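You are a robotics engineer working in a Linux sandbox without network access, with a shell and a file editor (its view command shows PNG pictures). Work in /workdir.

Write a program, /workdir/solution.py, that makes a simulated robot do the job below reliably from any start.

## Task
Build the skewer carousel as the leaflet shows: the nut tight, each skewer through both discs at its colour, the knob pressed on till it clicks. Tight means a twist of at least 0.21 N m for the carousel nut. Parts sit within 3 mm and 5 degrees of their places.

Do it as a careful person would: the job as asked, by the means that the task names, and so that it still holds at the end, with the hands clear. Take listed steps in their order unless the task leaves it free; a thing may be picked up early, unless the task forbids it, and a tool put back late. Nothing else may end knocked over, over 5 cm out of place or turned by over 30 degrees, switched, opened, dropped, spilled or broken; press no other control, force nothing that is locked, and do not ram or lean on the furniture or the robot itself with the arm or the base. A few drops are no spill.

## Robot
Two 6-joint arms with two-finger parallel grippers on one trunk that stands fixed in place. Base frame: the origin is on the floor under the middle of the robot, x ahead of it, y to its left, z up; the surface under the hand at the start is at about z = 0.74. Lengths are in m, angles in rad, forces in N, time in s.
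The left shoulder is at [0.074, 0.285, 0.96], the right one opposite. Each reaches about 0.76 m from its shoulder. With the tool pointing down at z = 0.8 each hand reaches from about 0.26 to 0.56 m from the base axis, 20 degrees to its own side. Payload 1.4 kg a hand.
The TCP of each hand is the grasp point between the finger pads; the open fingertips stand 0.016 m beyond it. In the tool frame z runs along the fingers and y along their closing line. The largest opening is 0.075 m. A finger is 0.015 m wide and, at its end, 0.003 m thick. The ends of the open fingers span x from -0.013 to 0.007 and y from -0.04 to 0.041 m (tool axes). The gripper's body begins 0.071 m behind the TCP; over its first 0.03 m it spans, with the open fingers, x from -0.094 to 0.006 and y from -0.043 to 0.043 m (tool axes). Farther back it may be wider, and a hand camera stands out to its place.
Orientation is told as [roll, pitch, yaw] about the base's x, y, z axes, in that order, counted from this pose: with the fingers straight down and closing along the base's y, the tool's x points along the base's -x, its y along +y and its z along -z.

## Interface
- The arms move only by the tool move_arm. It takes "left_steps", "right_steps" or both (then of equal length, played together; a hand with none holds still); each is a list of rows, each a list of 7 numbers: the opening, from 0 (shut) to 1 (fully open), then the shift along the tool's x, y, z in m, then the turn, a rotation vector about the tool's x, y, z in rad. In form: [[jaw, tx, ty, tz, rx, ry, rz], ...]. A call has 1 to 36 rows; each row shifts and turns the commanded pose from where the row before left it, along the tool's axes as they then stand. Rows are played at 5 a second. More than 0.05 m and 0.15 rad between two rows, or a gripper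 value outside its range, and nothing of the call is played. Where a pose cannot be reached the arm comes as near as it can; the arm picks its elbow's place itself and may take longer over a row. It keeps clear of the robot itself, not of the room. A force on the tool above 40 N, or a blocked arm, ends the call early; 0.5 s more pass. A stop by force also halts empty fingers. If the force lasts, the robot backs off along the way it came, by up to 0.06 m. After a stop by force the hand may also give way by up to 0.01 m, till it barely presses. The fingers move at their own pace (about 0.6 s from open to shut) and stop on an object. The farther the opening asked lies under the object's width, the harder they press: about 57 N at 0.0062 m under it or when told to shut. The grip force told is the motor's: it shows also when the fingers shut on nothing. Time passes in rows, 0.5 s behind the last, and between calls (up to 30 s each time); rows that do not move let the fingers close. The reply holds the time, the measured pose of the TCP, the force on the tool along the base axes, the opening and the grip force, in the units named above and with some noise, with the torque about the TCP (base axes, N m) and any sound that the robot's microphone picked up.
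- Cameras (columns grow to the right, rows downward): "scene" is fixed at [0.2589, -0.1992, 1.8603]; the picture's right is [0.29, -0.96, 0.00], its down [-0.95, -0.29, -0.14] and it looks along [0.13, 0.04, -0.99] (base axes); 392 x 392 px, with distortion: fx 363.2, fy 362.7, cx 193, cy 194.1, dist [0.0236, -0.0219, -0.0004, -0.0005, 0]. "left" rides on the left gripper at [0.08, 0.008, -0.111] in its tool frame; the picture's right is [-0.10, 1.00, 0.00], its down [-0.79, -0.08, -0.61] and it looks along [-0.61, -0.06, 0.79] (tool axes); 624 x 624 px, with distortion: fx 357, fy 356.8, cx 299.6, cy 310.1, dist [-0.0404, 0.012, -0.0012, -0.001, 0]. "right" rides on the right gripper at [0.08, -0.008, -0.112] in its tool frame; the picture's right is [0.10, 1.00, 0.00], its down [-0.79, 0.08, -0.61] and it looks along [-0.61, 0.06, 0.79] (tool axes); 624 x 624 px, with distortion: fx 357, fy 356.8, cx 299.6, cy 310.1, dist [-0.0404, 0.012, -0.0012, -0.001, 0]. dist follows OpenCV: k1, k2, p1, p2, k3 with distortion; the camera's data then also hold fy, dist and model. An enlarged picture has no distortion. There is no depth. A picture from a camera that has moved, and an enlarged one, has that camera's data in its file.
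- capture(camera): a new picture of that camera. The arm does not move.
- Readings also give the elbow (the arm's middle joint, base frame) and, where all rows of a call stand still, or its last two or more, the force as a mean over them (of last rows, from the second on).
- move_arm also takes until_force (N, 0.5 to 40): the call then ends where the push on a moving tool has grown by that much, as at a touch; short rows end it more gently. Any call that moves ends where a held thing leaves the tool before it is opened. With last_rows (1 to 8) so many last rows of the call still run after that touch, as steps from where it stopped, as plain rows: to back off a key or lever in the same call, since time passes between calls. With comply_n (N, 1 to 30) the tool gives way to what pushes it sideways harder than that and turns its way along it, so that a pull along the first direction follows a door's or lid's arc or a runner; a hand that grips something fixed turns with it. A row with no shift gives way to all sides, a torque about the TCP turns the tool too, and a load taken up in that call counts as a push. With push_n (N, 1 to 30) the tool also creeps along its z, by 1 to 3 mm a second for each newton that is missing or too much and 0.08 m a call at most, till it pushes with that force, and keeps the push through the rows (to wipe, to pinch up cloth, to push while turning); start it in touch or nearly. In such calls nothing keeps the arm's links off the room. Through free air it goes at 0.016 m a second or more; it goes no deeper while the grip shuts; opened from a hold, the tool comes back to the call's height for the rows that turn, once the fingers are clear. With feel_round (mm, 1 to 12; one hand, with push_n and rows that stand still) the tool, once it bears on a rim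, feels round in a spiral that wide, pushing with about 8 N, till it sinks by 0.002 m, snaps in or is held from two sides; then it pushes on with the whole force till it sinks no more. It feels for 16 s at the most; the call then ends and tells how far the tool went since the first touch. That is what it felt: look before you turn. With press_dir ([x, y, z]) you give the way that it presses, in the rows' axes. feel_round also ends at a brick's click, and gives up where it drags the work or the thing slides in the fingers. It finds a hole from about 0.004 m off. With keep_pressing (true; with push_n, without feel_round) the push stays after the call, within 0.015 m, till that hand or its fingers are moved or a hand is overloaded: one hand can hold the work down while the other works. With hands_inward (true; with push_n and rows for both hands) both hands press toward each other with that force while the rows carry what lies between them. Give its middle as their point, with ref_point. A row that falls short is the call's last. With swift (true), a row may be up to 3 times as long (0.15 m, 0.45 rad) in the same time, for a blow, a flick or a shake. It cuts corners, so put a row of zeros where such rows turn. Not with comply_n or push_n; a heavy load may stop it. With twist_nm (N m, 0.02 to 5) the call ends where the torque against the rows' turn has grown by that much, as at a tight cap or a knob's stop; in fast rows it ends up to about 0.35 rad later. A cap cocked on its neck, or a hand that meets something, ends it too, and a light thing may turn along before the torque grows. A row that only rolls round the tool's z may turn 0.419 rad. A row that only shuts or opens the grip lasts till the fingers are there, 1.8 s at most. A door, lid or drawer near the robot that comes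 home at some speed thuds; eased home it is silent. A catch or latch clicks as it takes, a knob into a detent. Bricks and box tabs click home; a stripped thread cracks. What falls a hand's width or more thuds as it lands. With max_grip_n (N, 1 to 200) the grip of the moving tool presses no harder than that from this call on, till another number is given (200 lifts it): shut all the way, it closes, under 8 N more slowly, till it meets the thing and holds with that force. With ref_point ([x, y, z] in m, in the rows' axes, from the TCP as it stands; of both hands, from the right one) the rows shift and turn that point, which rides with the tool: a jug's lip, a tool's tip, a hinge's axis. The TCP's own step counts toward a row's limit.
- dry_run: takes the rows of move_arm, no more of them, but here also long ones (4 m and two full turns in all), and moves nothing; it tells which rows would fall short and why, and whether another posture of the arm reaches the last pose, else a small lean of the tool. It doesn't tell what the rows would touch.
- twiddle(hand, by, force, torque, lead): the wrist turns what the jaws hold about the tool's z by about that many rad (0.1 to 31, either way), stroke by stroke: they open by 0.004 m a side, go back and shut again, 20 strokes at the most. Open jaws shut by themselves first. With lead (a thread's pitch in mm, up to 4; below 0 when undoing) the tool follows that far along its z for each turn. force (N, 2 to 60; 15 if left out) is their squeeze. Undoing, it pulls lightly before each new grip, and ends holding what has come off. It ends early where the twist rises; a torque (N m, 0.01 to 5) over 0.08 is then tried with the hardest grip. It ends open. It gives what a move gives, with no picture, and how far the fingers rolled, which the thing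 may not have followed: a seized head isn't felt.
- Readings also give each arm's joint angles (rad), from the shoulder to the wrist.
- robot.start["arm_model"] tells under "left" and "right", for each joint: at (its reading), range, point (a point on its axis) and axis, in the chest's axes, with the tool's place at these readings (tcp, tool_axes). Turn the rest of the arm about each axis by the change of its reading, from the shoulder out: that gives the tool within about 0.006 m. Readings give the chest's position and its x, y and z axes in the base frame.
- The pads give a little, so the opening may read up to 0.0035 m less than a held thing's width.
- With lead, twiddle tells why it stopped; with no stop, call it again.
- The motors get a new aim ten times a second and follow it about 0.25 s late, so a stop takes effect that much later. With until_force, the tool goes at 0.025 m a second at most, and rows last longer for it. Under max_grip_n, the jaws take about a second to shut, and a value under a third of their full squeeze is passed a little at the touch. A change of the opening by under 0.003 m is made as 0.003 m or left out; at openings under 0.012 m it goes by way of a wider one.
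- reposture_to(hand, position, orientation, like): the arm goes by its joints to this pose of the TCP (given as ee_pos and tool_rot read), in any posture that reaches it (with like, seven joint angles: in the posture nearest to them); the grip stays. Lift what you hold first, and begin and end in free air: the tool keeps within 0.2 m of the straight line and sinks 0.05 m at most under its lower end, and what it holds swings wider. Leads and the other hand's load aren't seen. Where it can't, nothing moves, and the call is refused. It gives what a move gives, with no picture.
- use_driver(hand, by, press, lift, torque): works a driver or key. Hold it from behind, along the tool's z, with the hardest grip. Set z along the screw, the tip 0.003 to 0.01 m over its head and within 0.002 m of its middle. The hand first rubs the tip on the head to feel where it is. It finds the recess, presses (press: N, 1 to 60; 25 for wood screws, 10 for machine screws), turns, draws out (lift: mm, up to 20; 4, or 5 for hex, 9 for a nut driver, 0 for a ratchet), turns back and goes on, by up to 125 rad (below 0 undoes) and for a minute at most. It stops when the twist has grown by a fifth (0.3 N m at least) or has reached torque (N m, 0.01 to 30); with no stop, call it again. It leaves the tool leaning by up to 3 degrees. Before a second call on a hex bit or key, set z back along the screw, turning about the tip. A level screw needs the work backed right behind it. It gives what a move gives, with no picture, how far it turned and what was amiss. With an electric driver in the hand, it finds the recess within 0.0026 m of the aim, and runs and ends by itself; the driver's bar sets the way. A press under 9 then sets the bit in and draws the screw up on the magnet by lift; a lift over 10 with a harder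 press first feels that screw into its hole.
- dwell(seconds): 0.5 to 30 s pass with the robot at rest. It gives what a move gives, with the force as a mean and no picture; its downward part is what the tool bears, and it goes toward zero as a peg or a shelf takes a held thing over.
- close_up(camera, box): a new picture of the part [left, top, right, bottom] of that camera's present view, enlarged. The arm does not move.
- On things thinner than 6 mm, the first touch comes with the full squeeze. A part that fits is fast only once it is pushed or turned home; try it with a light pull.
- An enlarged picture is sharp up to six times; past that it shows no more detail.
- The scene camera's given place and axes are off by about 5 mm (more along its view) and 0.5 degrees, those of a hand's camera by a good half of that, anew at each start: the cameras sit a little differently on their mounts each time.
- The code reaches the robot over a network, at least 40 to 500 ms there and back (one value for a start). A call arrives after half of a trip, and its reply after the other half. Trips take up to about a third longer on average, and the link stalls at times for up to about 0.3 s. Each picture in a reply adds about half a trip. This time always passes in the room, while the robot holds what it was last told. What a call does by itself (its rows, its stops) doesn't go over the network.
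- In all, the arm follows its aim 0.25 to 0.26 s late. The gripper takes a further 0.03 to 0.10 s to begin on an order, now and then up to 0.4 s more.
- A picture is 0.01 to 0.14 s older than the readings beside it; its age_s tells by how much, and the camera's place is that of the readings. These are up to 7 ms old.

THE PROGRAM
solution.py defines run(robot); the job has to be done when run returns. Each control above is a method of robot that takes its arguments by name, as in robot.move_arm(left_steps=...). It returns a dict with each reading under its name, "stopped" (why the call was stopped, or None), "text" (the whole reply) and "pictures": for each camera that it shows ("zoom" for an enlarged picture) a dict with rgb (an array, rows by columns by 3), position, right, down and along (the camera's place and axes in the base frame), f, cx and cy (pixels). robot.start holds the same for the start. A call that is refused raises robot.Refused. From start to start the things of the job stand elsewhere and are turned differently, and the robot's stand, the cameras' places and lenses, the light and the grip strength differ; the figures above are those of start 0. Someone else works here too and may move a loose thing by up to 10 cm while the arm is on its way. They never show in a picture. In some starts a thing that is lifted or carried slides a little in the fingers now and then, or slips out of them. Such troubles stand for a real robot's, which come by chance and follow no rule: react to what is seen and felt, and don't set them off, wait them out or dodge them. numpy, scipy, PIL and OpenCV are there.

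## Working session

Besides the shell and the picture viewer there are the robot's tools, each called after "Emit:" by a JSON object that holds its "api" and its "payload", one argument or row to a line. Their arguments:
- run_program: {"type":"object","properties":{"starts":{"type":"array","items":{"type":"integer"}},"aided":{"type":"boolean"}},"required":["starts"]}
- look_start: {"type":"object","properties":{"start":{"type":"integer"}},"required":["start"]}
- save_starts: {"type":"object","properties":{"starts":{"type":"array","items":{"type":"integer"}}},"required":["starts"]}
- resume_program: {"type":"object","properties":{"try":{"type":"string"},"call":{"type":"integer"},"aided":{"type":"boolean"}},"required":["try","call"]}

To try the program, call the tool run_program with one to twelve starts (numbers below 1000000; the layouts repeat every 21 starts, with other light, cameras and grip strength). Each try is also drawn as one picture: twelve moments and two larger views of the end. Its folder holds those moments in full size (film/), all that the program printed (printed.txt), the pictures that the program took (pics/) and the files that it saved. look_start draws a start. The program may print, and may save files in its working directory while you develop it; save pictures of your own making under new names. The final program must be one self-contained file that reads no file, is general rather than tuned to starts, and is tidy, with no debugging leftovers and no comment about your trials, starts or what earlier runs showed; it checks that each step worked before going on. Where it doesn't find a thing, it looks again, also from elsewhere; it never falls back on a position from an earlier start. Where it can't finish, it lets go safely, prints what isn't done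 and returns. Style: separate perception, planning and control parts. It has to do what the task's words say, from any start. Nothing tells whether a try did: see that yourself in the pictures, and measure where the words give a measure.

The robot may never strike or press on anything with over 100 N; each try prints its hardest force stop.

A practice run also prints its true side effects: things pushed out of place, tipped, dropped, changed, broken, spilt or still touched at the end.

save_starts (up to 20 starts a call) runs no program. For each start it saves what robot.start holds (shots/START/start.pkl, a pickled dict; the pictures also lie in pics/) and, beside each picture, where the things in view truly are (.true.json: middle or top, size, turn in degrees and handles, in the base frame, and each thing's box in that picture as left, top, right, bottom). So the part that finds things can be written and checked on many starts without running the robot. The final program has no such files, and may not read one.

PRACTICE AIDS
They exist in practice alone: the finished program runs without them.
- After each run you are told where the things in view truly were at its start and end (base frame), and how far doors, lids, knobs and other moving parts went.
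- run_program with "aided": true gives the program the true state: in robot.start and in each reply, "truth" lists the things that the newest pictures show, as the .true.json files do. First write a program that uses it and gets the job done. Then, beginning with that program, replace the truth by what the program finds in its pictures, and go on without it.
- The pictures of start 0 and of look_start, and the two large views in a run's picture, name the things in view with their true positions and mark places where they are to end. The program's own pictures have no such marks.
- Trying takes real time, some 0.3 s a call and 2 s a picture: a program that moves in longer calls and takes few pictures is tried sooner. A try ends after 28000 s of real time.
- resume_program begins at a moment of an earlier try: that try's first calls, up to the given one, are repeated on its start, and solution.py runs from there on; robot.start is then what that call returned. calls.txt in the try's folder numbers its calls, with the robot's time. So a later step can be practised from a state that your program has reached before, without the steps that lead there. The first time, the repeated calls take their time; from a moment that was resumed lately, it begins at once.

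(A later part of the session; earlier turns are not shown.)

```bash
cd /workdir; cat src/h_plan.py
```

```text
# ======================================================================================
# Planning: room for the hand, viewpoints, grasps and routes
# ======================================================================================

HOVER = 60 * MM
RETREAT = shift(z=-45 * MM)


def jaw_room(part):
    """The opening with which the fingers pass a part."""
    return 2 * part.band[0] + 14 * MM


def grasps(part, by_stem=False):
    """Tool poses, in the part's frame, that have its axis across the pads; and what each shallow one costs."""
    _, bottom, top = part.stem if by_stem else part.band
    poses, costs = [], []
    for lean in np.arange(-60 if part.flat else -175, 61 if part.flat else 181, 5) * DEG:
        sine, cosine = math.sin(lean), math.cos(lean)
        drop = 5 * MM * abs(cosine) + max(4.5 * MM * sine, -9 * MM * sine)
        for rise in (0, 2.5 * MM, 5 * MM):
            depth = min(top - bottom - 2.2 * MM - drop, 12 * MM) - rise
            if depth > 0.5 * MM:
                T = tool_pose((top - depth if cosine > -0.01 else bottom + depth) * UP, 0, lean) @ pose(p=-PAD)
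                poses += [pose(rot_z(yaw * DEG)) @ T for yaw in range(0, 360, 10)]
                costs += [rise / (3 * MM)] * 36
    return np.array(poses), np.array(costs)


def raised(poses, lifts):
    """Each pose at each of these heights above itself, along a new axis."""
    return np.array([shift(z=lift) for lift in lifts]) @ np.asarray(poses)[..., None, :, :]


def backed(poses, lifts):
    """The same, but square to the closing line, so that the open fingers stay beside what is between them."""
    closing = np.asarray(poses)[..., :3, 1]
    run = raised(poses, np.zeros(len(lifts)))
    run[..., :3, 3] += unit(UP - closing * closing[..., 2:])[..., None, :] * np.array(lifts)[:, None]
    return run


def hand_points(poses, opening):
    """Points that fill the hand at these poses, and the room that each of them needs."""
    centres, radii = hand_balls(opening)
    need = radii + np.interp(-centres[:, 2], [-0.01, 0.02, 0.07], [1 * MM, 3 * MM, 6 * MM])
    return centres @ np.swapaxes(poses[..., :3, :3], -1, -2) + poses[..., None, :3, 3], need


def cheapest(bounds, exact, batch=40):
    """Index and cost of the cheapest choice, or None; exact(indices) is asked only where the bounds leave hope."""
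    order = np.argsort(bounds)[:np.isfinite(bounds).sum()]
    choice, least = None, np.inf
    for first in range(0, len(order), batch):
        indices = order[first:first + batch]
        if bounds[indices[0]] > least - 0.5:
            break
        costs = exact(indices)
        if costs.min() < least:
            choice, least = indices[costs.argmin()], costs.min()
    return choice, least


class Gate:
    """A height at which a part has to find a hole or the stud, and the step in which to feel for the way."""

    OFFSETS = np.array([(0, 0), (0, 0), (1, 0), (-1, 0), (0, 1), (0, -1), (1, 1), (-1, 1), (-1, -1), (1, -1),
                        (2, 0), (-2, 0)])

    def __init__(self, height, step):
        self.height, self.step = height, step

    def correction(self, hold, offset):
        """The error of the hold that one of the offsets stands for. A long part swings about the pads."""
        closing, pad = hold[1, :3], apply(inverse(hold), PAD)
        aside = self.step * offset @ [np.cross(closing, UP), closing]
        return pose(p=aside) if norm(pad) < 0.07 else pose(turn_onto(-pad, aside - pad), pad) @ pose(p=-pad)


class Destination:
    """Where a part is to go: down the z axis of a place on the foot.

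    home: how low it goes there. deep: how low the hand has to bring it at the least. lean: how the fingers
    had best lean there. seen: the place as the carrying hand last saw it; None until the part is brought
    over it, and again once it has been looked for there.
    """

    def __init__(self, part, foot, place=np.eye(4)):
        self.part, self.foot, self.place, self.seen = part, foot, place, None
        if part in SKEWERS:
            self.gates = [Gate(UPPER_HOLES, 2 * MM), Gate(LOWER_HOLES, 3 * MM)]
            self.deep, self.lean = part.seat + 6 * MM, 30 * DEG
        elif part.square:
            self.gates = [Gate(STUD_TOP, 2.5 * MM)]
            self.deep = max(part.seat, 0.141 - part.shape.height)
            self.lean = (50 if part.seat < LOWER_HOLES else 38) * DEG
        else:
            self.gates = [Gate(STUD_TOP, 1.2 * MM)]
            self.deep, self.lean = max(part.seat, THREAD_TOP), 25 * DEG
        self.entry, self.home = self.gates[0].height, THREAD_TOP if part is NUT else part.seat
        self.hover = self.entry + 22 * MM
        self.detail = apply(place, ring(0.02, self.entry, 4)) if part in SKEWERS else FOOT.detail

    def tool(self, hold, height, yaw=0.0):
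        """The tool pose that has the held part at this height over the place."""
        return self.seen @ upright(height * UP, yaw) @ inverse(hold)

    def height(self, T):
        """How high over the place a part at this pose is."""
        return difference(self.seen, T)[2]

    def runs(self, tools):
        """The tool poses that put the part in, for each grasp and each turn of the part."""
        goals = self.foot.T @ self.place @ self.part.turns
        run = raised(goals @ tools[:, None], (self.deep, self.entry + 4 * MM, self.hover))
        return np.concatenate([run, run[..., :1, :, :] @ RETREAT], -3)

    def costs(self, runs):
        """How badly the fingers lean in each run; infinite where the camera would not see a skewer's point."""
        tool = runs[..., 0, :, :]
        off = np.abs(np.arctan2(-tool[..., 2, 0], -tool[..., 2, 2]) - self.lean)
        return np.where((off > 32 * DEG) & (self.part in SKEWERS), np.inf, off / (12 * DEG))


def skewer_place(hole, lower_yaw):
    """The line through one of the eight upper holes and its mate in a lower disc that is turned a little."""
    upper = rot_z(hole * QUARTER / 2) @ [HOLE_CIRCLE, 0, UPPER_HOLES]
    lower = rot_z(hole * QUARTER / 2 + lower_yaw) @ [HOLE_CIRCLE, 0, LOWER_HOLES]
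    return pose(turn_onto(UP, upper - lower), upper) @ shift(z=-UPPER_HOLES)


def handy_spot(world, foot, bases):
    """Where to slide the foot so that both arms can work on it; None if it is as well where it stands."""
    here = foot.T[:3, 3]
    steps = np.array([(x, y, 0) for x in np.arange(-0.26, 0.08, 0.01) for y in np.arange(-0.16, 0.16, 0.01)])
    corners = np.vstack([apply(T, body.corners) for body, T in world.fixtures] + [here - [0.05, 0, 0]])
    steps = steps[here[0] + steps[:, 0] >= max(0.35, corners[:, 0].min() + 0.05)]

    def cost(spots):
        far = norm(spots[..., None, :2] - bases[:, :2], axis=-1)
        return np.maximum(far - 0.45, 0).sum(-1) + 0.1 * norm(spots - here, axis=-1)

    def passable(indices):
        ways = np.linspace(0, 1, 9)[:, None] * steps[indices, None]
        room = world.distance(here + ways[:, :, None] + ring(FOOT.shape.radius, 4 * MM, 36), skip=foot).min(-1)
        costs = 100 * cost(here + steps[indices]) + 50 * np.maximum(0.02 - room[:, 1:], 0).mean(1)
        return np.where(room.min(1) >= np.minimum(room[:, 0] - MM, 8 * MM), costs, np.inf)

    choice, least = cheapest(100 * cost(here + steps), passable)
    return upright(here + steps[choice], yaw_of(foot.T)) if least < 100 * (cost(here) - 0.025) else None


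def free_spots(world, part):
    """Upright poses, on a board or on the table between them, at which the part has room."""
    radius, found = part.shape.radius, []
    near = min([apply(T, body.corners)[:, 0].min() for body, T in world.fixtures], default=0.3) + radius
    grid = np.array([(x, y, 0) for x in np.arange(near, 0.56, 0.025) for y in np.arange(-0.45, 0.5, 0.025)])
    below = world.distance(grid[:, None] + np.vstack([ring(r, BOARD - 4 * MM, 16) for r in (0.5 * radius, radius + 0.01)]))
    for level, even in ((BOARD, below.max(1) < 0), (TABLE, below.min(1) > 0)):
        spots = grid[even] + level * UP
        found += [upright(spot) for spot in spots[world.distance(spots + 0.01 * UP, fixtures=False) > radius + 0.015]]
    return found


class Planner:
    """Plans for one arm among the things of the map. misses: tool poses at which a grasp has failed."""

    TRAVEL_ROOM = 12 * MM

    def __init__(self, world, side):
        self.world, self.calibration = world, world.calibrations[side]
        self.linkage = self.calibration.linkage
        self.outward = np.sign(self.linkage.base[1])
        self.solids, self.misses = [], []
        self.least_margin, self.least_room, self.stand_front = 0.07, 0.0, 0.173

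    def beside(self, solids):
        """This planner, minding these solids too."""
        other = copy.copy(self)
        other.solids = solids
        return other

    def lenient(self):
        """This planner without its reserves, for a plan that is already under way."""
        other = copy.copy(self)
        other.least_margin, other.least_room, other.stand_front = 0.01, -1.5 * MM, 0.16
        return other

    def from_robot(self, X):
        """Distance of points from the robot's stand, its mast and the bases of both arms."""
        stand = corner_distance(X[..., 0] - self.stand_front, X[..., 2] - 0.865)
        base = np.hypot(X[..., 0] - self.linkage.base[0], np.abs(X[..., 1]) - abs(self.linkage.base[1]))
        return np.min([stand, norm(X[..., :2], axis=-1) - 0.1, corner_distance(base - 0.065, X[..., 2] - 1.0)], 0)

    def room(self, q, opening, load=None):
        """For each set of joint angles, the room that hand, forearm and load have beyond what they need."""
        T, joints, _ = self.linkage.frames(q)
        X, need = hand_points(T, opening)
        if load is not None:
            X = np.concatenate([X, load @ np.swapaxes(T[:, :3, :3], 1, 2) + T[:, None, :3, 3]], 1)
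            need = np.r_[need, np.zeros(len(load))]
        room = (self.from_robot(X) - need).min(1)
        arm = np.array([[0, 0, 1], [0, 1, 0], [0.2, 0.8, 0], [0.4, 0.6, 0], [0.7, 0.3, 0]]) @ joints[:, 2:5]
        X, need = np.concatenate([X, arm], 1), np.r_[need, np.full(5, 0.05)]
        room = np.minimum(room, (X[..., 2] - self.world.floor - need).min(1))
        for body, P in self.world.bodies() + self.solids:
            near = (gap(T, P) < 0.42) & (room > -0.02)
            if near.any():
                room[near] = np.minimum(room[near], (body.distance(apply(inverse(P), X[near])) - need).min(1))
        return room - self.least_room

    def strain(self, runs):
        """Cost of how near each run of poses takes the joints to their ends; infinite beyond them."""
        q = self.linkage.joints(runs)
        margin = self.linkage.margin(q).min(-1)
        cost = np.maximum(0, 1 - margin / 0.35) ** 2 * 2 + 0.25 * (q[..., 0, 4:] ** 2).sum(-1)
        return np.where(margin > self.least_margin, cost, np.inf)

    def crowding(self, runs, opening):
        """Cost of how near each run of poses takes the hand to things; infinite where it would touch."""
        cost = np.zeros(len(runs))
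        for q in np.swapaxes(self.linkage.joints(runs), 0, 1):
            live = np.isfinite(cost)
            if live.any():
                room = self.room(q[live], opening)
                cost[live] += np.where(room > 0, np.maximum(0, 1 - room / (5 * MM)), np.inf) / runs.shape[1]
        return 2 * cost

    def costs(self, runs, opening):
        cost = self.strain(runs)
        live = np.isfinite(cost)
        cost[live] += self.crowding(runs[live], opening)
        return cost

    def best(self, cost, runs, opening):
        """Index of the cheapest run, and its cost; None where there is none."""
        cost = cost + self.strain(runs)
        return cheapest(cost, lambda k: cost[k] + self.crowding(runs[k], opening))

    def rest(self):
        return self.linkage.tool([self.outward * 1.35, -0.15, 1.75, 1.45, 0, 0])

    def outlooks(self, attempt):
        """Poses from which the camera sees the arm's half of the work area; others at each attempt."""
        aside = (0, -0.25, 0.2)[attempt % 3]
        return [tool_pose(self.linkage.base * [1, 1, 0] + rot_z(self.outward * (swing + aside)) @ [far, 0, high],
                          self.outward * (0.6 * swing - aside), lean * DEG)
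                for swing, far, high, lean in ((0.3, 0.25, 1.03, 5), (0.2, 0.34, 1.08, 25),
                                               (-0.5, 0.36, 1.08, 25), (-0.6, 0.3, 1.03, 5))]

    def viewpoint(self, target, bearing, opening, distance=0.21):
        """A pose from which the camera sees a point, turned by about bearing from the arm's own direction."""
        grid = np.array(list(itertools.product(bearing + np.arange(-2, 3) * 15 * DEG, np.arange(5, 40, 10) * DEG,
                                               np.array([14, 22]) * DEG, distance + np.arange(8) * 0.03)))
        poses, costs = [], []
        for yaw, lean, aside, far in grid:
            T = tool_pose((0, 0, 0), heading(target - self.linkage.base) + yaw, lean)
            T[:3, 3] = target - apply(T @ self.calibration.lens, far * np.array([0, -math.sin(aside), math.cos(aside)]))
            poses.append(T)
            costs.append(abs(yaw - bearing) / (12 * DEG) + abs(lean - 20 * DEG) / (25 * DEG) + far / 0.05)
        poses = np.array(poses)
        eyes = (poses @ self.calibration.lens)[:, :3, 3]
        sights = target + (eyes - target)[:, None] * np.linspace(0.3, 1, 25)[:, None]
        blocked = self.world.distance(sights).min(1) < 8 * MM
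        choice, cost = self.best(np.array(costs) + 4 * blocked, raised(poses, (0, -self.TRAVEL_ROOM)), opening)
        return (None if choice is None else poses[choice]), cost

    def placings(self, destination, tools, exact=True):
        """Costs of putting a part in its place, for each grasp and each turn of the part."""
        runs = destination.runs(tools)
        return destination.costs(runs) + (self.costs(runs, jaw_room(destination.part)) if exact else self.strain(runs))

    def onward(self, destination, tools, exact):
        """For each grasp, the least cost of going on to the destination, if there is one."""
        return 0.0 if destination is None else self.placings(destination, tools, exact).min(1)

    def pick(self, thing, destination=None):
        """The best grasp by which a thing can be taken and then put in its place, and its cost.
        A thing that the map has a little inside of what it rests on is taken to be higher."""
        points = apply(thing.T, thing.part.points)
        sunk = -min((points[:, 2] - TABLE).min(), self.world.distance(points, skip=thing).min())
        tools, cost = grasps(thing.part)
        racked = thing.part in SKEWERS and tilt_of(thing.T) < 0.2
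        runs = backed(shift(z=0 if racked else np.clip(sunk, 0, 8 * MM)) @ thing.T @ tools, (0, 0.012, 0.025, HOVER))
        cost = cost + self.strain(runs) + 8 * runs[:, 0, 2, 1] ** 2
        for T in self.misses:
            cost += 2 * (gap(runs[:, 0], T) < 0.03) * (np.abs(runs[:, 0, :3, 1] @ T[:3, 1]) > math.cos(25 * DEG))
        tools, runs, cost = (array[np.isfinite(cost)] for array in (tools, runs, cost))

        def total(indices):
            costs = cost[indices] + self.crowding(runs[indices], jaw_room(thing.part))
            live = np.isfinite(costs)
            costs[live] += self.onward(destination, tools[indices[live]], True)
            return costs

        choice, least = cheapest(cost + self.onward(destination, tools, False), total, 16)
        return (None if choice is None else tools[choice]), least

    def release_height(self, destination, hold):
        """How low the held part can be brought."""
        heights = np.r_[np.arange(destination.deep, destination.part.seat, -2 * MM), destination.part.seat]
        poses = raised(destination.tool(hold, 0), heights)
        free = np.isfinite(self.costs(np.stack([poses, poses @ RETREAT], 1), jaw_room(destination.part)))
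        return heights[max(0, np.argmin(np.r_[free, False]) - 1)]

    def setting_down(self, part, hold, origin):
        """A tool pose that has the held part back where it came from, or else upright on a free spot."""
        spots = np.array([origin] + free_spots(self.world, part))
        turns = np.array([pose(rot_z(yaw * DEG)) for yaw in range(0, 360, 15)])
        tools = (spots[:, None] @ turns).reshape(-1, 4, 4) @ inverse(hold)
        cost = 5 + 20 * np.maximum(part.shape.radius + 0.06 - self.world.distance(spots[:, :3, 3], fixtures=False), 0)
        cost = np.repeat(np.r_[0, cost[1:]], len(turns))
        choice, _ = self.best(cost, backed(tools, (0, 0.02, HOVER)), jaw_room(part))
        return None if choice is None else tools[choice]

    def hauling(self, foot, goal, opening):
        """A grasp on the foot's shaft by which it can be slid to the goal, and its cost."""
        grid = list(itertools.product(np.arange(0.09, 0.175, 0.01), range(4), np.arange(25, 61, 5) * DEG))
        tools = np.array([tool_pose(z * UP, k * QUARTER, lean) @ pose(p=-PAD * [1, 0, 0.3]) for z, k, lean in grid])
        runs = np.stack([tools, tools @ RETREAT], 1)
        cost = np.array(grid)[:, 0] / 0.02 + self.costs(goal @ runs, opening)
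        choice, cost = self.best(cost, foot.T @ runs, opening)
        return (None if choice is None else tools[choice]), cost

    def sweep(self, nut):
        """The grasp from which a nut at this pose can be turned far clockwise; how far, and the cost."""
        tools, shallow = grasps(NUT)
        tools = tools[shallow == 0]
        runs = np.concatenate([raised(nut @ tools, (0, THREAD_TOP - NUT.seat)), (nut @ tools @ RETREAT)[:, None]], 1)
        lean = np.arctan2(-tools[:, 2, 0], -tools[:, 2, 2])
        cost = (self.costs(runs, jaw_room(NUT)) + np.abs(lean - 20 * DEG) / (15 * DEG)).reshape(-1, 36)
        steps = np.arange(17)
        means = np.cumsum([np.roll(cost, k, 1).ravel() for k in steps], 0) / (steps[:, None] + 1)
        totals = (means + 100 / np.maximum(steps[:, None], 1))[4:]
        count, choice = np.unravel_index(totals.argmin(), totals.shape)
        return tools[choice], (count + 4) * 10 * DEG, totals.min()

    def pressing(self, top):
        """A tool pose, given from that of a thing's top, in which the shut fingertips bear on it; and its cost."""
        grid = np.array(list(itertools.product(np.arange(0, 360, 15), (0, 10, 20, 30)))) * DEG
        tools = np.array([tool_pose((0, 0, 0), yaw, lean) @ pose(p=-FINGERTIPS) for yaw, lean in grid])
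        choice, cost = self.best(grid[:, 1] / (20 * DEG), raised(top @ tools, (7 * MM, 30 * MM)), 0.0)
        return (None if choice is None else tools[choice]), cost

    def meeting(self, giver, part, hold, destination):
        """How to take a part over from the other arm, given its planner: that arm's pose and this one's grasp.
        Without a destination the part is taken by its stem."""
        opening, back = jaw_room(part), np.array([shift(z=-d) for d in (0, 0.02, HOVER)])
        tools, cost = grasps(part, by_stem=destination is None)
        solids = [block for width in [opening] + part.widths for block in hand_blocks(width)] + WRIST_AND_CAMERA
        for batch in np.array_split(np.arange(len(tools)), 20):
            X, need = hand_points(hold @ tools[batch], opening)
            room = np.min([(solid.distance(X) - need).min(1) for solid in solids], 0)
            cost[batch] += np.where(room > 0, 2 * np.maximum(0, 1 - room / (8 * MM)), np.inf)
        if destination is None:
            cost += 10 * tools[:, 2, 2] ** 2
        live = np.flatnonzero(np.isfinite(cost))
        order = live[np.argsort(cost[live] + self.onward(destination, tools[live], False))[:120]]
        tools, cost = tools[order], cost[order] + self.onward(destination, tools[order], True)
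        offers = np.array([tool_pose(p, -giver.outward * yaw * DEG, lean * DEG) @ pose(rot_z(roll * DEG))
                           for p in itertools.product((0.3, 0.38), (-0.05, 0.05), (1.02, 1.09))
                           for yaw in range(0, 101, 20) for lean in range(30, 121, 15) for roll in range(-90, 91, 30)])
        effort = giver.strain(offers[:, None] @ back)
        offers, effort = offers[np.isfinite(effort)], effort[np.isfinite(effort)]
        runs = ((offers @ hold)[:, None] @ tools).reshape(-1, 1, 4, 4) @ back
        bounds = (effort[:, None] + cost).ravel() + self.strain(runs)

        def total(k):
            offer = offers[k[0] // len(tools)]
            arm = arm_solids(giver.linkage, giver.linkage.joints(offer), opening)
            return (bounds[k] + self.beside(arm).crowding(runs[k], opening)
                    + giver.crowding((offer @ back)[None], opening))

        choice, _ = cheapest(np.where(bounds < bounds.min(initial=np.inf) + 4, bounds, np.inf), total, 1)
        return (None, None) if choice is None else (offers[choice // len(tools)], tools[choice % len(tools)])

    def leg(self, a, b, step=0.012):
        """Joint angles from a to b, so dense that no point of the hand moves by much more than step."""
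        reach = np.array([0.55, 0.55, 0.4, 0.25, 0.2, 0.12])
        return np.linspace(a, b, 2 + int(norm((b - a) * reach) / step))

    def waypoints(self, start, goal):
        """Poses above and behind both ends of a route, and near the arm's base."""
        found, base = [], self.linkage.base * [1, 1, 0]
        for T in self.linkage.tool(np.array([start, goal])):
            out = unit((T[:3, 3] - base) * [1, 1, 0])
            found += [pose(p=up * UP - back * out) @ T for up, back in ((0.04, 0), (0.1, 0), (0.03, 0.07), (0.1, 0.1))]
            found.append(T @ shift(z=-0.06))
            lean = np.clip(tilt_of(T @ pose(FINGERS_DOWN)), 20 * DEG, 50 * DEG)
            found += [tool_pose(base + far * out + high * UP, heading(out), lean)
                      for far, high in ((0.27, 0.93), (0.3, 1.02), (0.42, 1.0), (0.33, 1.1))]
        q = self.linkage.joints(np.array(found))
        return q[self.linkage.margin(q) > self.least_margin]

    def route(self, start, goal, opening, load=None):
        """Joint angles to pass on a free way from start to goal, with as much room as can be had; or None."""
        nodes = np.vstack([start, goal, self.waypoints(start, goal)])
        ways = (self.shortest_way(nodes, opening, load, share * self.TRAVEL_ROOM) for share in (1, 0.55, 0.2))
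        return next((way for way in ways if way is not None), None)

    def shortest_way(self, nodes, opening, load, wish):
        """The nodes to pass from the first to the second; the room on the way grows from the ends to the wish."""
        room = np.minimum(self.room(nodes, opening, load) - 1 * MM, wish)
        lengths = 0.3 * norm(nodes[:, None] - nodes, axis=2) + 0.05
        cramped = np.r_[False, False, room[2:] < room[:2].max()]
        lengths[cramped], lengths[:, cramped] = 0, 0
        free = set()
        while True:
            before = dijkstra(lengths, indices=1, return_predecessors=True)[1]
            if before[0] < 0:
                return None
            way = [0]
            while way[-1] != 1:
                way.append(before[way[-1]])
            for a, b in zip(way, way[1:]):
                if (a, b) not in free:
                    leg = self.leg(nodes[a], nodes[b])
                    rise = np.arange(len(leg)) * wish / 8
                    need = np.minimum(wish, np.minimum(room[a] + rise, room[b] + rise[::-1]))
                    if (self.room(leg, opening, load) < need).any():
                        lengths[a, b] = lengths[b, a] = 0
                        break
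                    free.add((a, b))
            else:
                return nodes[way]
```

```bash
cd /workdir; cat src/i_hand.py src/j_scout.py
```

```text
# ======================================================================================
# Control: one hand
# ======================================================================================

class Trouble(Exception):
    """A step did not go as planned."""


class Hand:
    """Moves one arm to true poses, allowing for what its readings miss.

    command: the joint angles that the robot aims at. sure: whether these are known; a stop shifts them.
    """

    PLAY = 0.0025

    def __init__(self, robot, side, world):
        self.robot, self.side = robot, side
        self.calibration, self.planner = world.calibrations[side], Planner(world, side)
        self.linkage = self.calibration.linkage
        self.reply, self.sense = robot.start, np.zeros(6)
        self.command, self.sure = self.read_joints, True
        self.opening = min(self.reading('finger_gap'), FULL_OPENING)
        self.load = self.hold = self.partner = None
        self.heard = ''

    def reading(self, name):
        return self.reply[self.side + '_' + name]

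    @property
    def read_joints(self):
        return self.linkage.joints(read_pose(self.reply, self.side))

    @property
    def joints(self):
        q = self.read_joints
        return q + self.calibration.correction(q, self.sense)

    @property
    def pose(self):
        return self.linkage.tool(self.joints)

    @property
    def camera(self):
        return self.pose @ self.calibration.lens

    def solids(self):
        load = [] if self.load is None else [(self.load, self.pose @ self.hold)]
        return arm_solids(self.linkage, self.joints, self.reading('finger_gap')) + load

    def grips(self, part):
        return any(-3.5 * MM < self.reading('finger_gap') - width < 1.5 * MM for width in part.widths)

    def send(self, commands, **options):
        """Plays commanded joint angles as rows; tells why the robot stopped, if it did."""
        jaw = float(np.clip(self.opening / FULL_OPENING, 0, 1))
        dense, last = [], self.command
        for q in commands:
            d = difference(*self.linkage.tool(np.array([last, q])))
            dense += list(np.linspace(last, q, 2 + int(max(norm(d[:3]) / 0.045, norm(d[3:]) / 0.14)))[1:])
            last = q
        for first in range(0, len(dense), 36):
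            path = np.array([self.command] + dense[first:first + 36])
            poses, before = self.linkage.tool(path), self.read_joints
            rows = [[jaw, *difference(a, b).tolist()] for a, b in zip(poses, poses[1:])]
            self.reply = self.robot.move_arm(**{self.side + '_steps': rows}, **options)
            self.heard += str(self.reply.get('heard') or '')
            stopped = self.reply['stopped'] or ('out of reach' if 'hand out of reach' in self.reply['text'] else None)
            passed = [] if stopped else list(path[1:-1] + before - path[0])
            for step in np.diff([before] + passed + [self.read_joints], axis=0):
                self.sense = np.clip(self.sense + step / self.PLAY, -1, 1)
            self.command = self.read_joints if stopped else path[-1]
            if stopped:
                self.sure = False
                return stopped
        return None

    def reassure(self):
        """Tells the robot anew what to aim at, so that a long move ends where it should."""
        T = self.linkage.tool(self.command)
        angles = Rotation.from_matrix(T[:3, :3] @ FINGERS_DOWN).as_euler('xyz')
        try:
            self.reply = self.robot.reposture_to(hand=self.side, position=T[:3, 3].tolist(), orientation=angles.tolist(),
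                                                 like=self.reading('joint angles'))
            self.sure = not self.reply['stopped']
        except self.robot.Refused:
            print('REPOSTURE REFUSED', sys.exc_info()[1])  # DEBUG
            self.sure = False

    def commands(self, path, keep=True):
        """What to command for a path of true joint angles. With keep, the present lead over the arm stays."""
        lead, sense, last, commands = self.command - self.read_joints, self.sense, self.joints, []
        for k, q in enumerate(path):
            sense, last = np.clip(sense + (q - last) / self.PLAY, -1, 1), q
            share = 1 if keep else 1 - (k + 1) / len(path)
            commands.append(q - self.calibration.correction(q, sense) + share * lead)
        return commands

    def follow(self, path, keep=True, **options):
        return self.send(self.commands(path, keep), **options)

    def slide(self, goal, step=0.012, **options):
        """Moves the tool along a straight line; tells why the robot stopped, if it did."""
        start = self.pose
        d = difference(start, goal)
        count = 1 + int(max(norm(d[:3]) / step, norm(d[3:]) / 0.08))
        path = self.linkage.joints(np.array([blend(start, goal, (k + 1) / count) for k in range(count)]))
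        if self.linkage.margin(path).min() < -0.03:
            raise Trouble('out of reach')
        return self.follow(path, **options)

    def glide(self, goal, **options):
        """A slide through free air."""
        stopped = self.slide(goal, **options)
        if stopped:
            raise Trouble(stopped)

    def sink(self, goal, force, step=4 * MM):
        """Slides to the goal or until something holds out against that force; tells how far it stays short.
        The joints' own friction can stop it too, so it goes on as long as that gets it on."""
        way = unit(apply(goal, PAD) - apply(self.pose, PAD))

        def short():
            return (apply(goal, PAD) - apply(self.pose, PAD)) @ way

        for k in range(7):
            before = short()
            stopped = self.slide(goal, step, until_force=force + 2 * min(k, 2))
            trace(self, 'sink', goal)  # DEBUG
            if stopped and 'as was asked' not in stopped:
                raise Trouble(stopped)
            if -way @ self.reading('ft_force') > force + 2:
                self.relax()
                break
            if short() < 1.5 * MM or (k and before - short() < 1.2 * MM):
                break
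        return short()

    def rest(self):
        if gap(self.pose, self.planner.rest()) > 0.03:
            self.travel(self.planner.rest(), alone=False)

    def travel(self, goal, alone=True):
        """Goes to a pose by a free route; with alone, the other hand first gets out of the way."""
        if alone:
            self.partner.rest()
        if not self.sure:
            self.reassure()
        q = self.linkage.joints(goal)
        load = None if self.load is None else apply(self.hold, self.load.points)
        opening = max(self.opening, self.reading('finger_gap'))
        planner = self.planner.beside(self.partner.solids())
        way = planner.route(self.joints, q, opening, load) if self.linkage.margin(q) > 0 else None
        if way is None:
            raise Trouble('no free route')
        path = []
        for a, b in zip(way, way[1:]):
            share = np.linspace(0, 1, 1 + len(self.planner.leg(a, b, 0.035 if load is None else 0.025)))[1:, None]
            path += list(a + (b - a) * (share + share ** 2 * (3 - 2 * share)) / 2)
        stopped = self.follow(path, keep=False)
        trace(self, 'travel', goal)  # DEBUG
        if stopped or gap(self.pose, goal) > 0.02:
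            self.command, self.sure = self.read_joints, False
            raise Trouble(stopped or 'the arm fell short')

    def settle(self, goal, point=PAD, within=0.8 * MM, tries=4):
        """Corrects the pose until a point of the tool frame is where the goal has it."""
        for k in range(tries):
            now = self.pose
            if norm(apply(now, point) - apply(goal, point)) < within and norm(difference(now, goal)[3:]) < 0.01:
                return
            self.glide(blend(now, goal, 0.7 if k else 1.0))

    def set_jaws(self, opening, **options):
        self.opening = opening
        self.send([self.command] * 2, **options)

    def relax(self):
        """Lets the command go to where the arm is, so that nothing is pushed."""
        self.send([self.read_joints])

    def let_go(self, opening):
        self.relax()
        self.set_jaws(opening)
        self.load = None


# ======================================================================================
# Control: moving the cameras to find things
# ======================================================================================

class Scout:
    """Finds the missing things of the job and enters them in the map."""

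    ROUNDS, HINTS_TRIED = 3, 4
    BEARINGS = [(-32, 32), (45, -10), (-45, 10)]

    def __init__(self, world, eyes, hands, foot):
        self.world, self.eyes, self.hands, self.foot = world, eyes, hands, foot
        self.missing, self.glances, self.views, self.in_vain, self.rounds = [], [], None, [], 0

    def take_stock(self):
        lacking = list(KIT)
        for part in ([thing.part for thing in self.world.things] + [part for part, _ in self.foot.riders]
                     + [hand.load for hand in self.hands]):
            if part in lacking:
                lacking.remove(part)
        self.missing = [self.foot] * (self.foot not in self.world.things) + [Thing(part) for part in lacking]

    def face(self, target, bearing, hands=None, distance=0.21):
        """Brings the camera that suits best before a point, and returns its hand."""
        choices = [(*hand.planner.viewpoint(target, bearing, hand.reading('finger_gap'), distance), hand)
                   for hand in hands or [hand for hand in self.hands if hand.load is None]]
        T, _, hand = min(choices, key=lambda c: c[1] + 10 * norm(target - c[2].linkage.base))
        if T is None:
            raise Trouble('no viewpoint')
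        hand.travel(T)
        return hand

    def look_around(self):
        self.glances, self.views = [], None
        for hand in sorted(self.hands, key=lambda hand: -gap(hand.pose, hand.planner.rest())):
            for T in hand.planner.outlooks(self.rounds):
                hand.travel(T)
                self.glances.append(self.eyes.glance(hand))
        self.rounds += 1

    def look_near(self, place):
        self.glances, self.views, hands = [], None, None
        for bearing in (-30 * DEG, 0, 30 * DEG):
            hands = [self.face(np.r_[place[:2], BOARD], bearing, hands, 0.3)]
            self.glances.append(self.eyes.glance(hands[0]))

    def overviews(self):
        if self.views is None:
            self.views = [Overview(picture, self.eyes.camera(picture)) for picture in self.glances]
        return self.views

    def hints(self, thing):
        """Poses at which the thing may be, and their ranks; a foot that carries things shows by the topmost flat one."""
        top, level = thing.part, TABLE if thing.part is FOOT else BOARD - 2 * MM
        for rider, T in thing.riders:
            top, level = (rider, TABLE + T[2, 3]) if rider.flat else (top, level)
        poses, ranks = likely_places(top, self.overviews(), level)
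        if thing.part is FOOT:
            poses[:, :3, :3], poses[:, 2, 3] = rot_z(yaw_of(thing.T)), TABLE
        if thing.part in self.world.traces:
            ranks = ranks + 0.25 * (norm((poses[:, :3, 3] - self.world.traces[thing.part])[:, :2], axis=1) < 0.15)
        return poses, ranks

    def examine(self, kin, hint, bearings):
        """Looks from two sides at a place. Returns which of the kindred things is there, with its views."""
        part = kin[0].part
        slack = 0.045 if part.flat else 0.012 if part in SKEWERS and tilt_of(hint) < 0.1 else 0.018
        distance = 0.19 + 1.1 * part.shape.radius + 0.3 * part.shape.height
        poses = {thing: rest_poses(thing.part, hint) for thing in kin}
        hand = self.face(apply(hint, part.middle), bearings[0] * DEG, distance=distance)
        first = self.eyes.picture(hand, np.vstack([apply(T, part.points) for T in poses[kin[0]]]), slack)
        trials = [(thing, fit) for thing in kin for fit in self.eyes.recognise(first, thing, poses[thing], slack)[:3]]
        debug(self.eyes, [first], *max(((t.shape.plain(), f, 'first ' + t.part.name) for t, f in trials), key=lambda x: x[1].score))  # DEBUG
        trials = [(thing, fit, self.eyes.camera(first) @ fit.T) for thing, fit in trials if fit.score > Eyes.SEEN]
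        if not trials:
            return None, []
        thing, _, T = max(trials, key=lambda trial: trial[1].merit)
        self.face(apply(T, thing.part.middle), bearings[1] * DEG, [hand], distance)
        second = self.eyes.picture(hand, apply(T, thing.part.points), 0.7 * slack)
        keep('examine', part.name, hint, [first, second], self.eyes)  # DEBUG
        pairs = [(thing, fit, self.eyes.recognise(second, thing, [T], 0.7 * slack)[0]) for thing, fit, T in trials]
        thing, *fits = max(pairs, key=lambda pair: pair[1].merit * pair[2].merit)
        print('   pairs', ' | '.join('%s %d %.2f %.2f' % (t.part.name, tilt_of(self.eyes.camera(first) @ a.T) / DEG, a.score, b.score) for t, a, b in pairs))  # DEBUG
        views = list(zip((first, second), fits))
        return (thing, views) if self.eyes.believable(thing, views) else (None, [])

    def enter(self, thing, views):
        fits = self.eyes.turned(thing, views)
        thing.T = self.eyes.camera(views[0][0]) @ fits[0].T
        thing.memory = thing.T, spread(0.1, 1.0)
        self.world.things.append(thing)
        self.missing.remove(thing)
        for (picture, _), fit in zip(views, fits):
            self.eyes.note(thing, picture, fit)
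            debug(self.eyes, [picture], thing.shape, fit, 'found ' + thing.part.name)  # DEBUG

    def study(self, thing):
        """More views of a large thing, which also tell the arms' errors. They count only if the hand that found it
        sees it at the same place in the end; tells whether it did."""
        finder = next(hand for hand in self.hands if hand.side == thing.sightings[-1].side)
        bearings = (0, -32, 32) if thing.part is FOOT and finder.partner.load is None else ()
        self.views, stayed = None, False
        try:
            for hand, bearing in [(finder.partner, a) for a in bearings] + [(finder, 0)]:
                self.face(apply(thing.T, thing.part.middle), bearing * DEG, [hand], 0.3 if thing.part is FOOT else 0.22)
                detail = thing.part.detail if bearing == 0 else ()
                seen = self.eyes.look(hand, thing, 0.012 if hand is finder else 0.045, detail)
            stayed = seen
        finally:
            if not stayed:
                thing.sightings = []
                self.world.remove(thing)
                self.world.solve()
        return stayed

    def search(self, thing):
        """Tries the likeliest places that the latest glances show; one that was tried in vain ranks lower."""
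        part = thing.part
        others = [other for pair in LOOK_ALIKES if part in pair for other in pair if other is not part]
        kin = [thing] + [next((t for t in self.missing if t.part is other), Thing(other)) for other in others]
        poses, ranks = self.hints(thing)
        cores = poses[:, :3, :3] @ part.core + poses[:, :3, 3]
        for _ in range(self.HINTS_TRIED):
            free = self.world.distance(cores, fixtures=False) > min(0.6 * part.shape.radius, 10 * MM)
            if thing not in self.missing or not free.any():
                return
            spots = np.reshape([spot for other, spot in self.in_vain if other is part], (-1, 3))
            tries = (norm(cores[:, None] - spots, axis=2) < 25 * MM).sum(1)
            k = np.where(free, ranks - 0.25 * tries, -np.inf).argmax()
            self.in_vain.append((part, cores[k]))
            found, views = self.examine(kin, poses[k], self.BEARINGS[tries[k] % 3])
            if found in self.missing:
                self.in_vain.pop()
                self.enter(found, views)

    def find(self, wanted):
        """Searches for all that is missing, and again from elsewhere while one of the wanted parts is."""
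        self.take_stock()
        try:
            for round_ in range(self.ROUNDS):
                if not any(thing.part in wanted for thing in self.missing):
                    break
                near = round_ != 1 and len(wanted) == 1 and wanted[0] in self.world.traces
                things = [thing for thing in self.missing if thing.part is wanted[0] or not near]
                for k, thing in enumerate(things):
                    self.world.floor = BOARD + 5 * MM + max([t.shape.height for t in self.missing] + [0.04])
                    if k == 0:
                        self.look_near(self.world.traces[wanted[0]]) if near else self.look_around()
                    if thing in self.missing:
                        self.search(thing)
                        if thing.part.flat and thing not in self.missing and not self.study(thing):
                            self.missing.insert(0, thing)
                        if self.foot in self.missing:
                            break
        finally:
            self.world.floor = TABLE
        if not self.world.fixtures:
            racked = [thing for thing in self.world.things if thing.part in SKEWERS and tilt_of(thing.T) < 0.2]
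            self.world.fixtures = find_boards(self.overviews()) + ([rack_under(racked)] if len(racked) > 1 else [])
        self.views = None

    def need(self, part):
        """The things of this kind that stand about; searches if the map has none."""
        if not any(thing.part is part for thing in self.world.things):
            self.find([part])
        things = [thing for thing in self.world.things if thing.part is part]
        if not things:
            raise Trouble(f'no {part.name} is to be seen')
        return things
```

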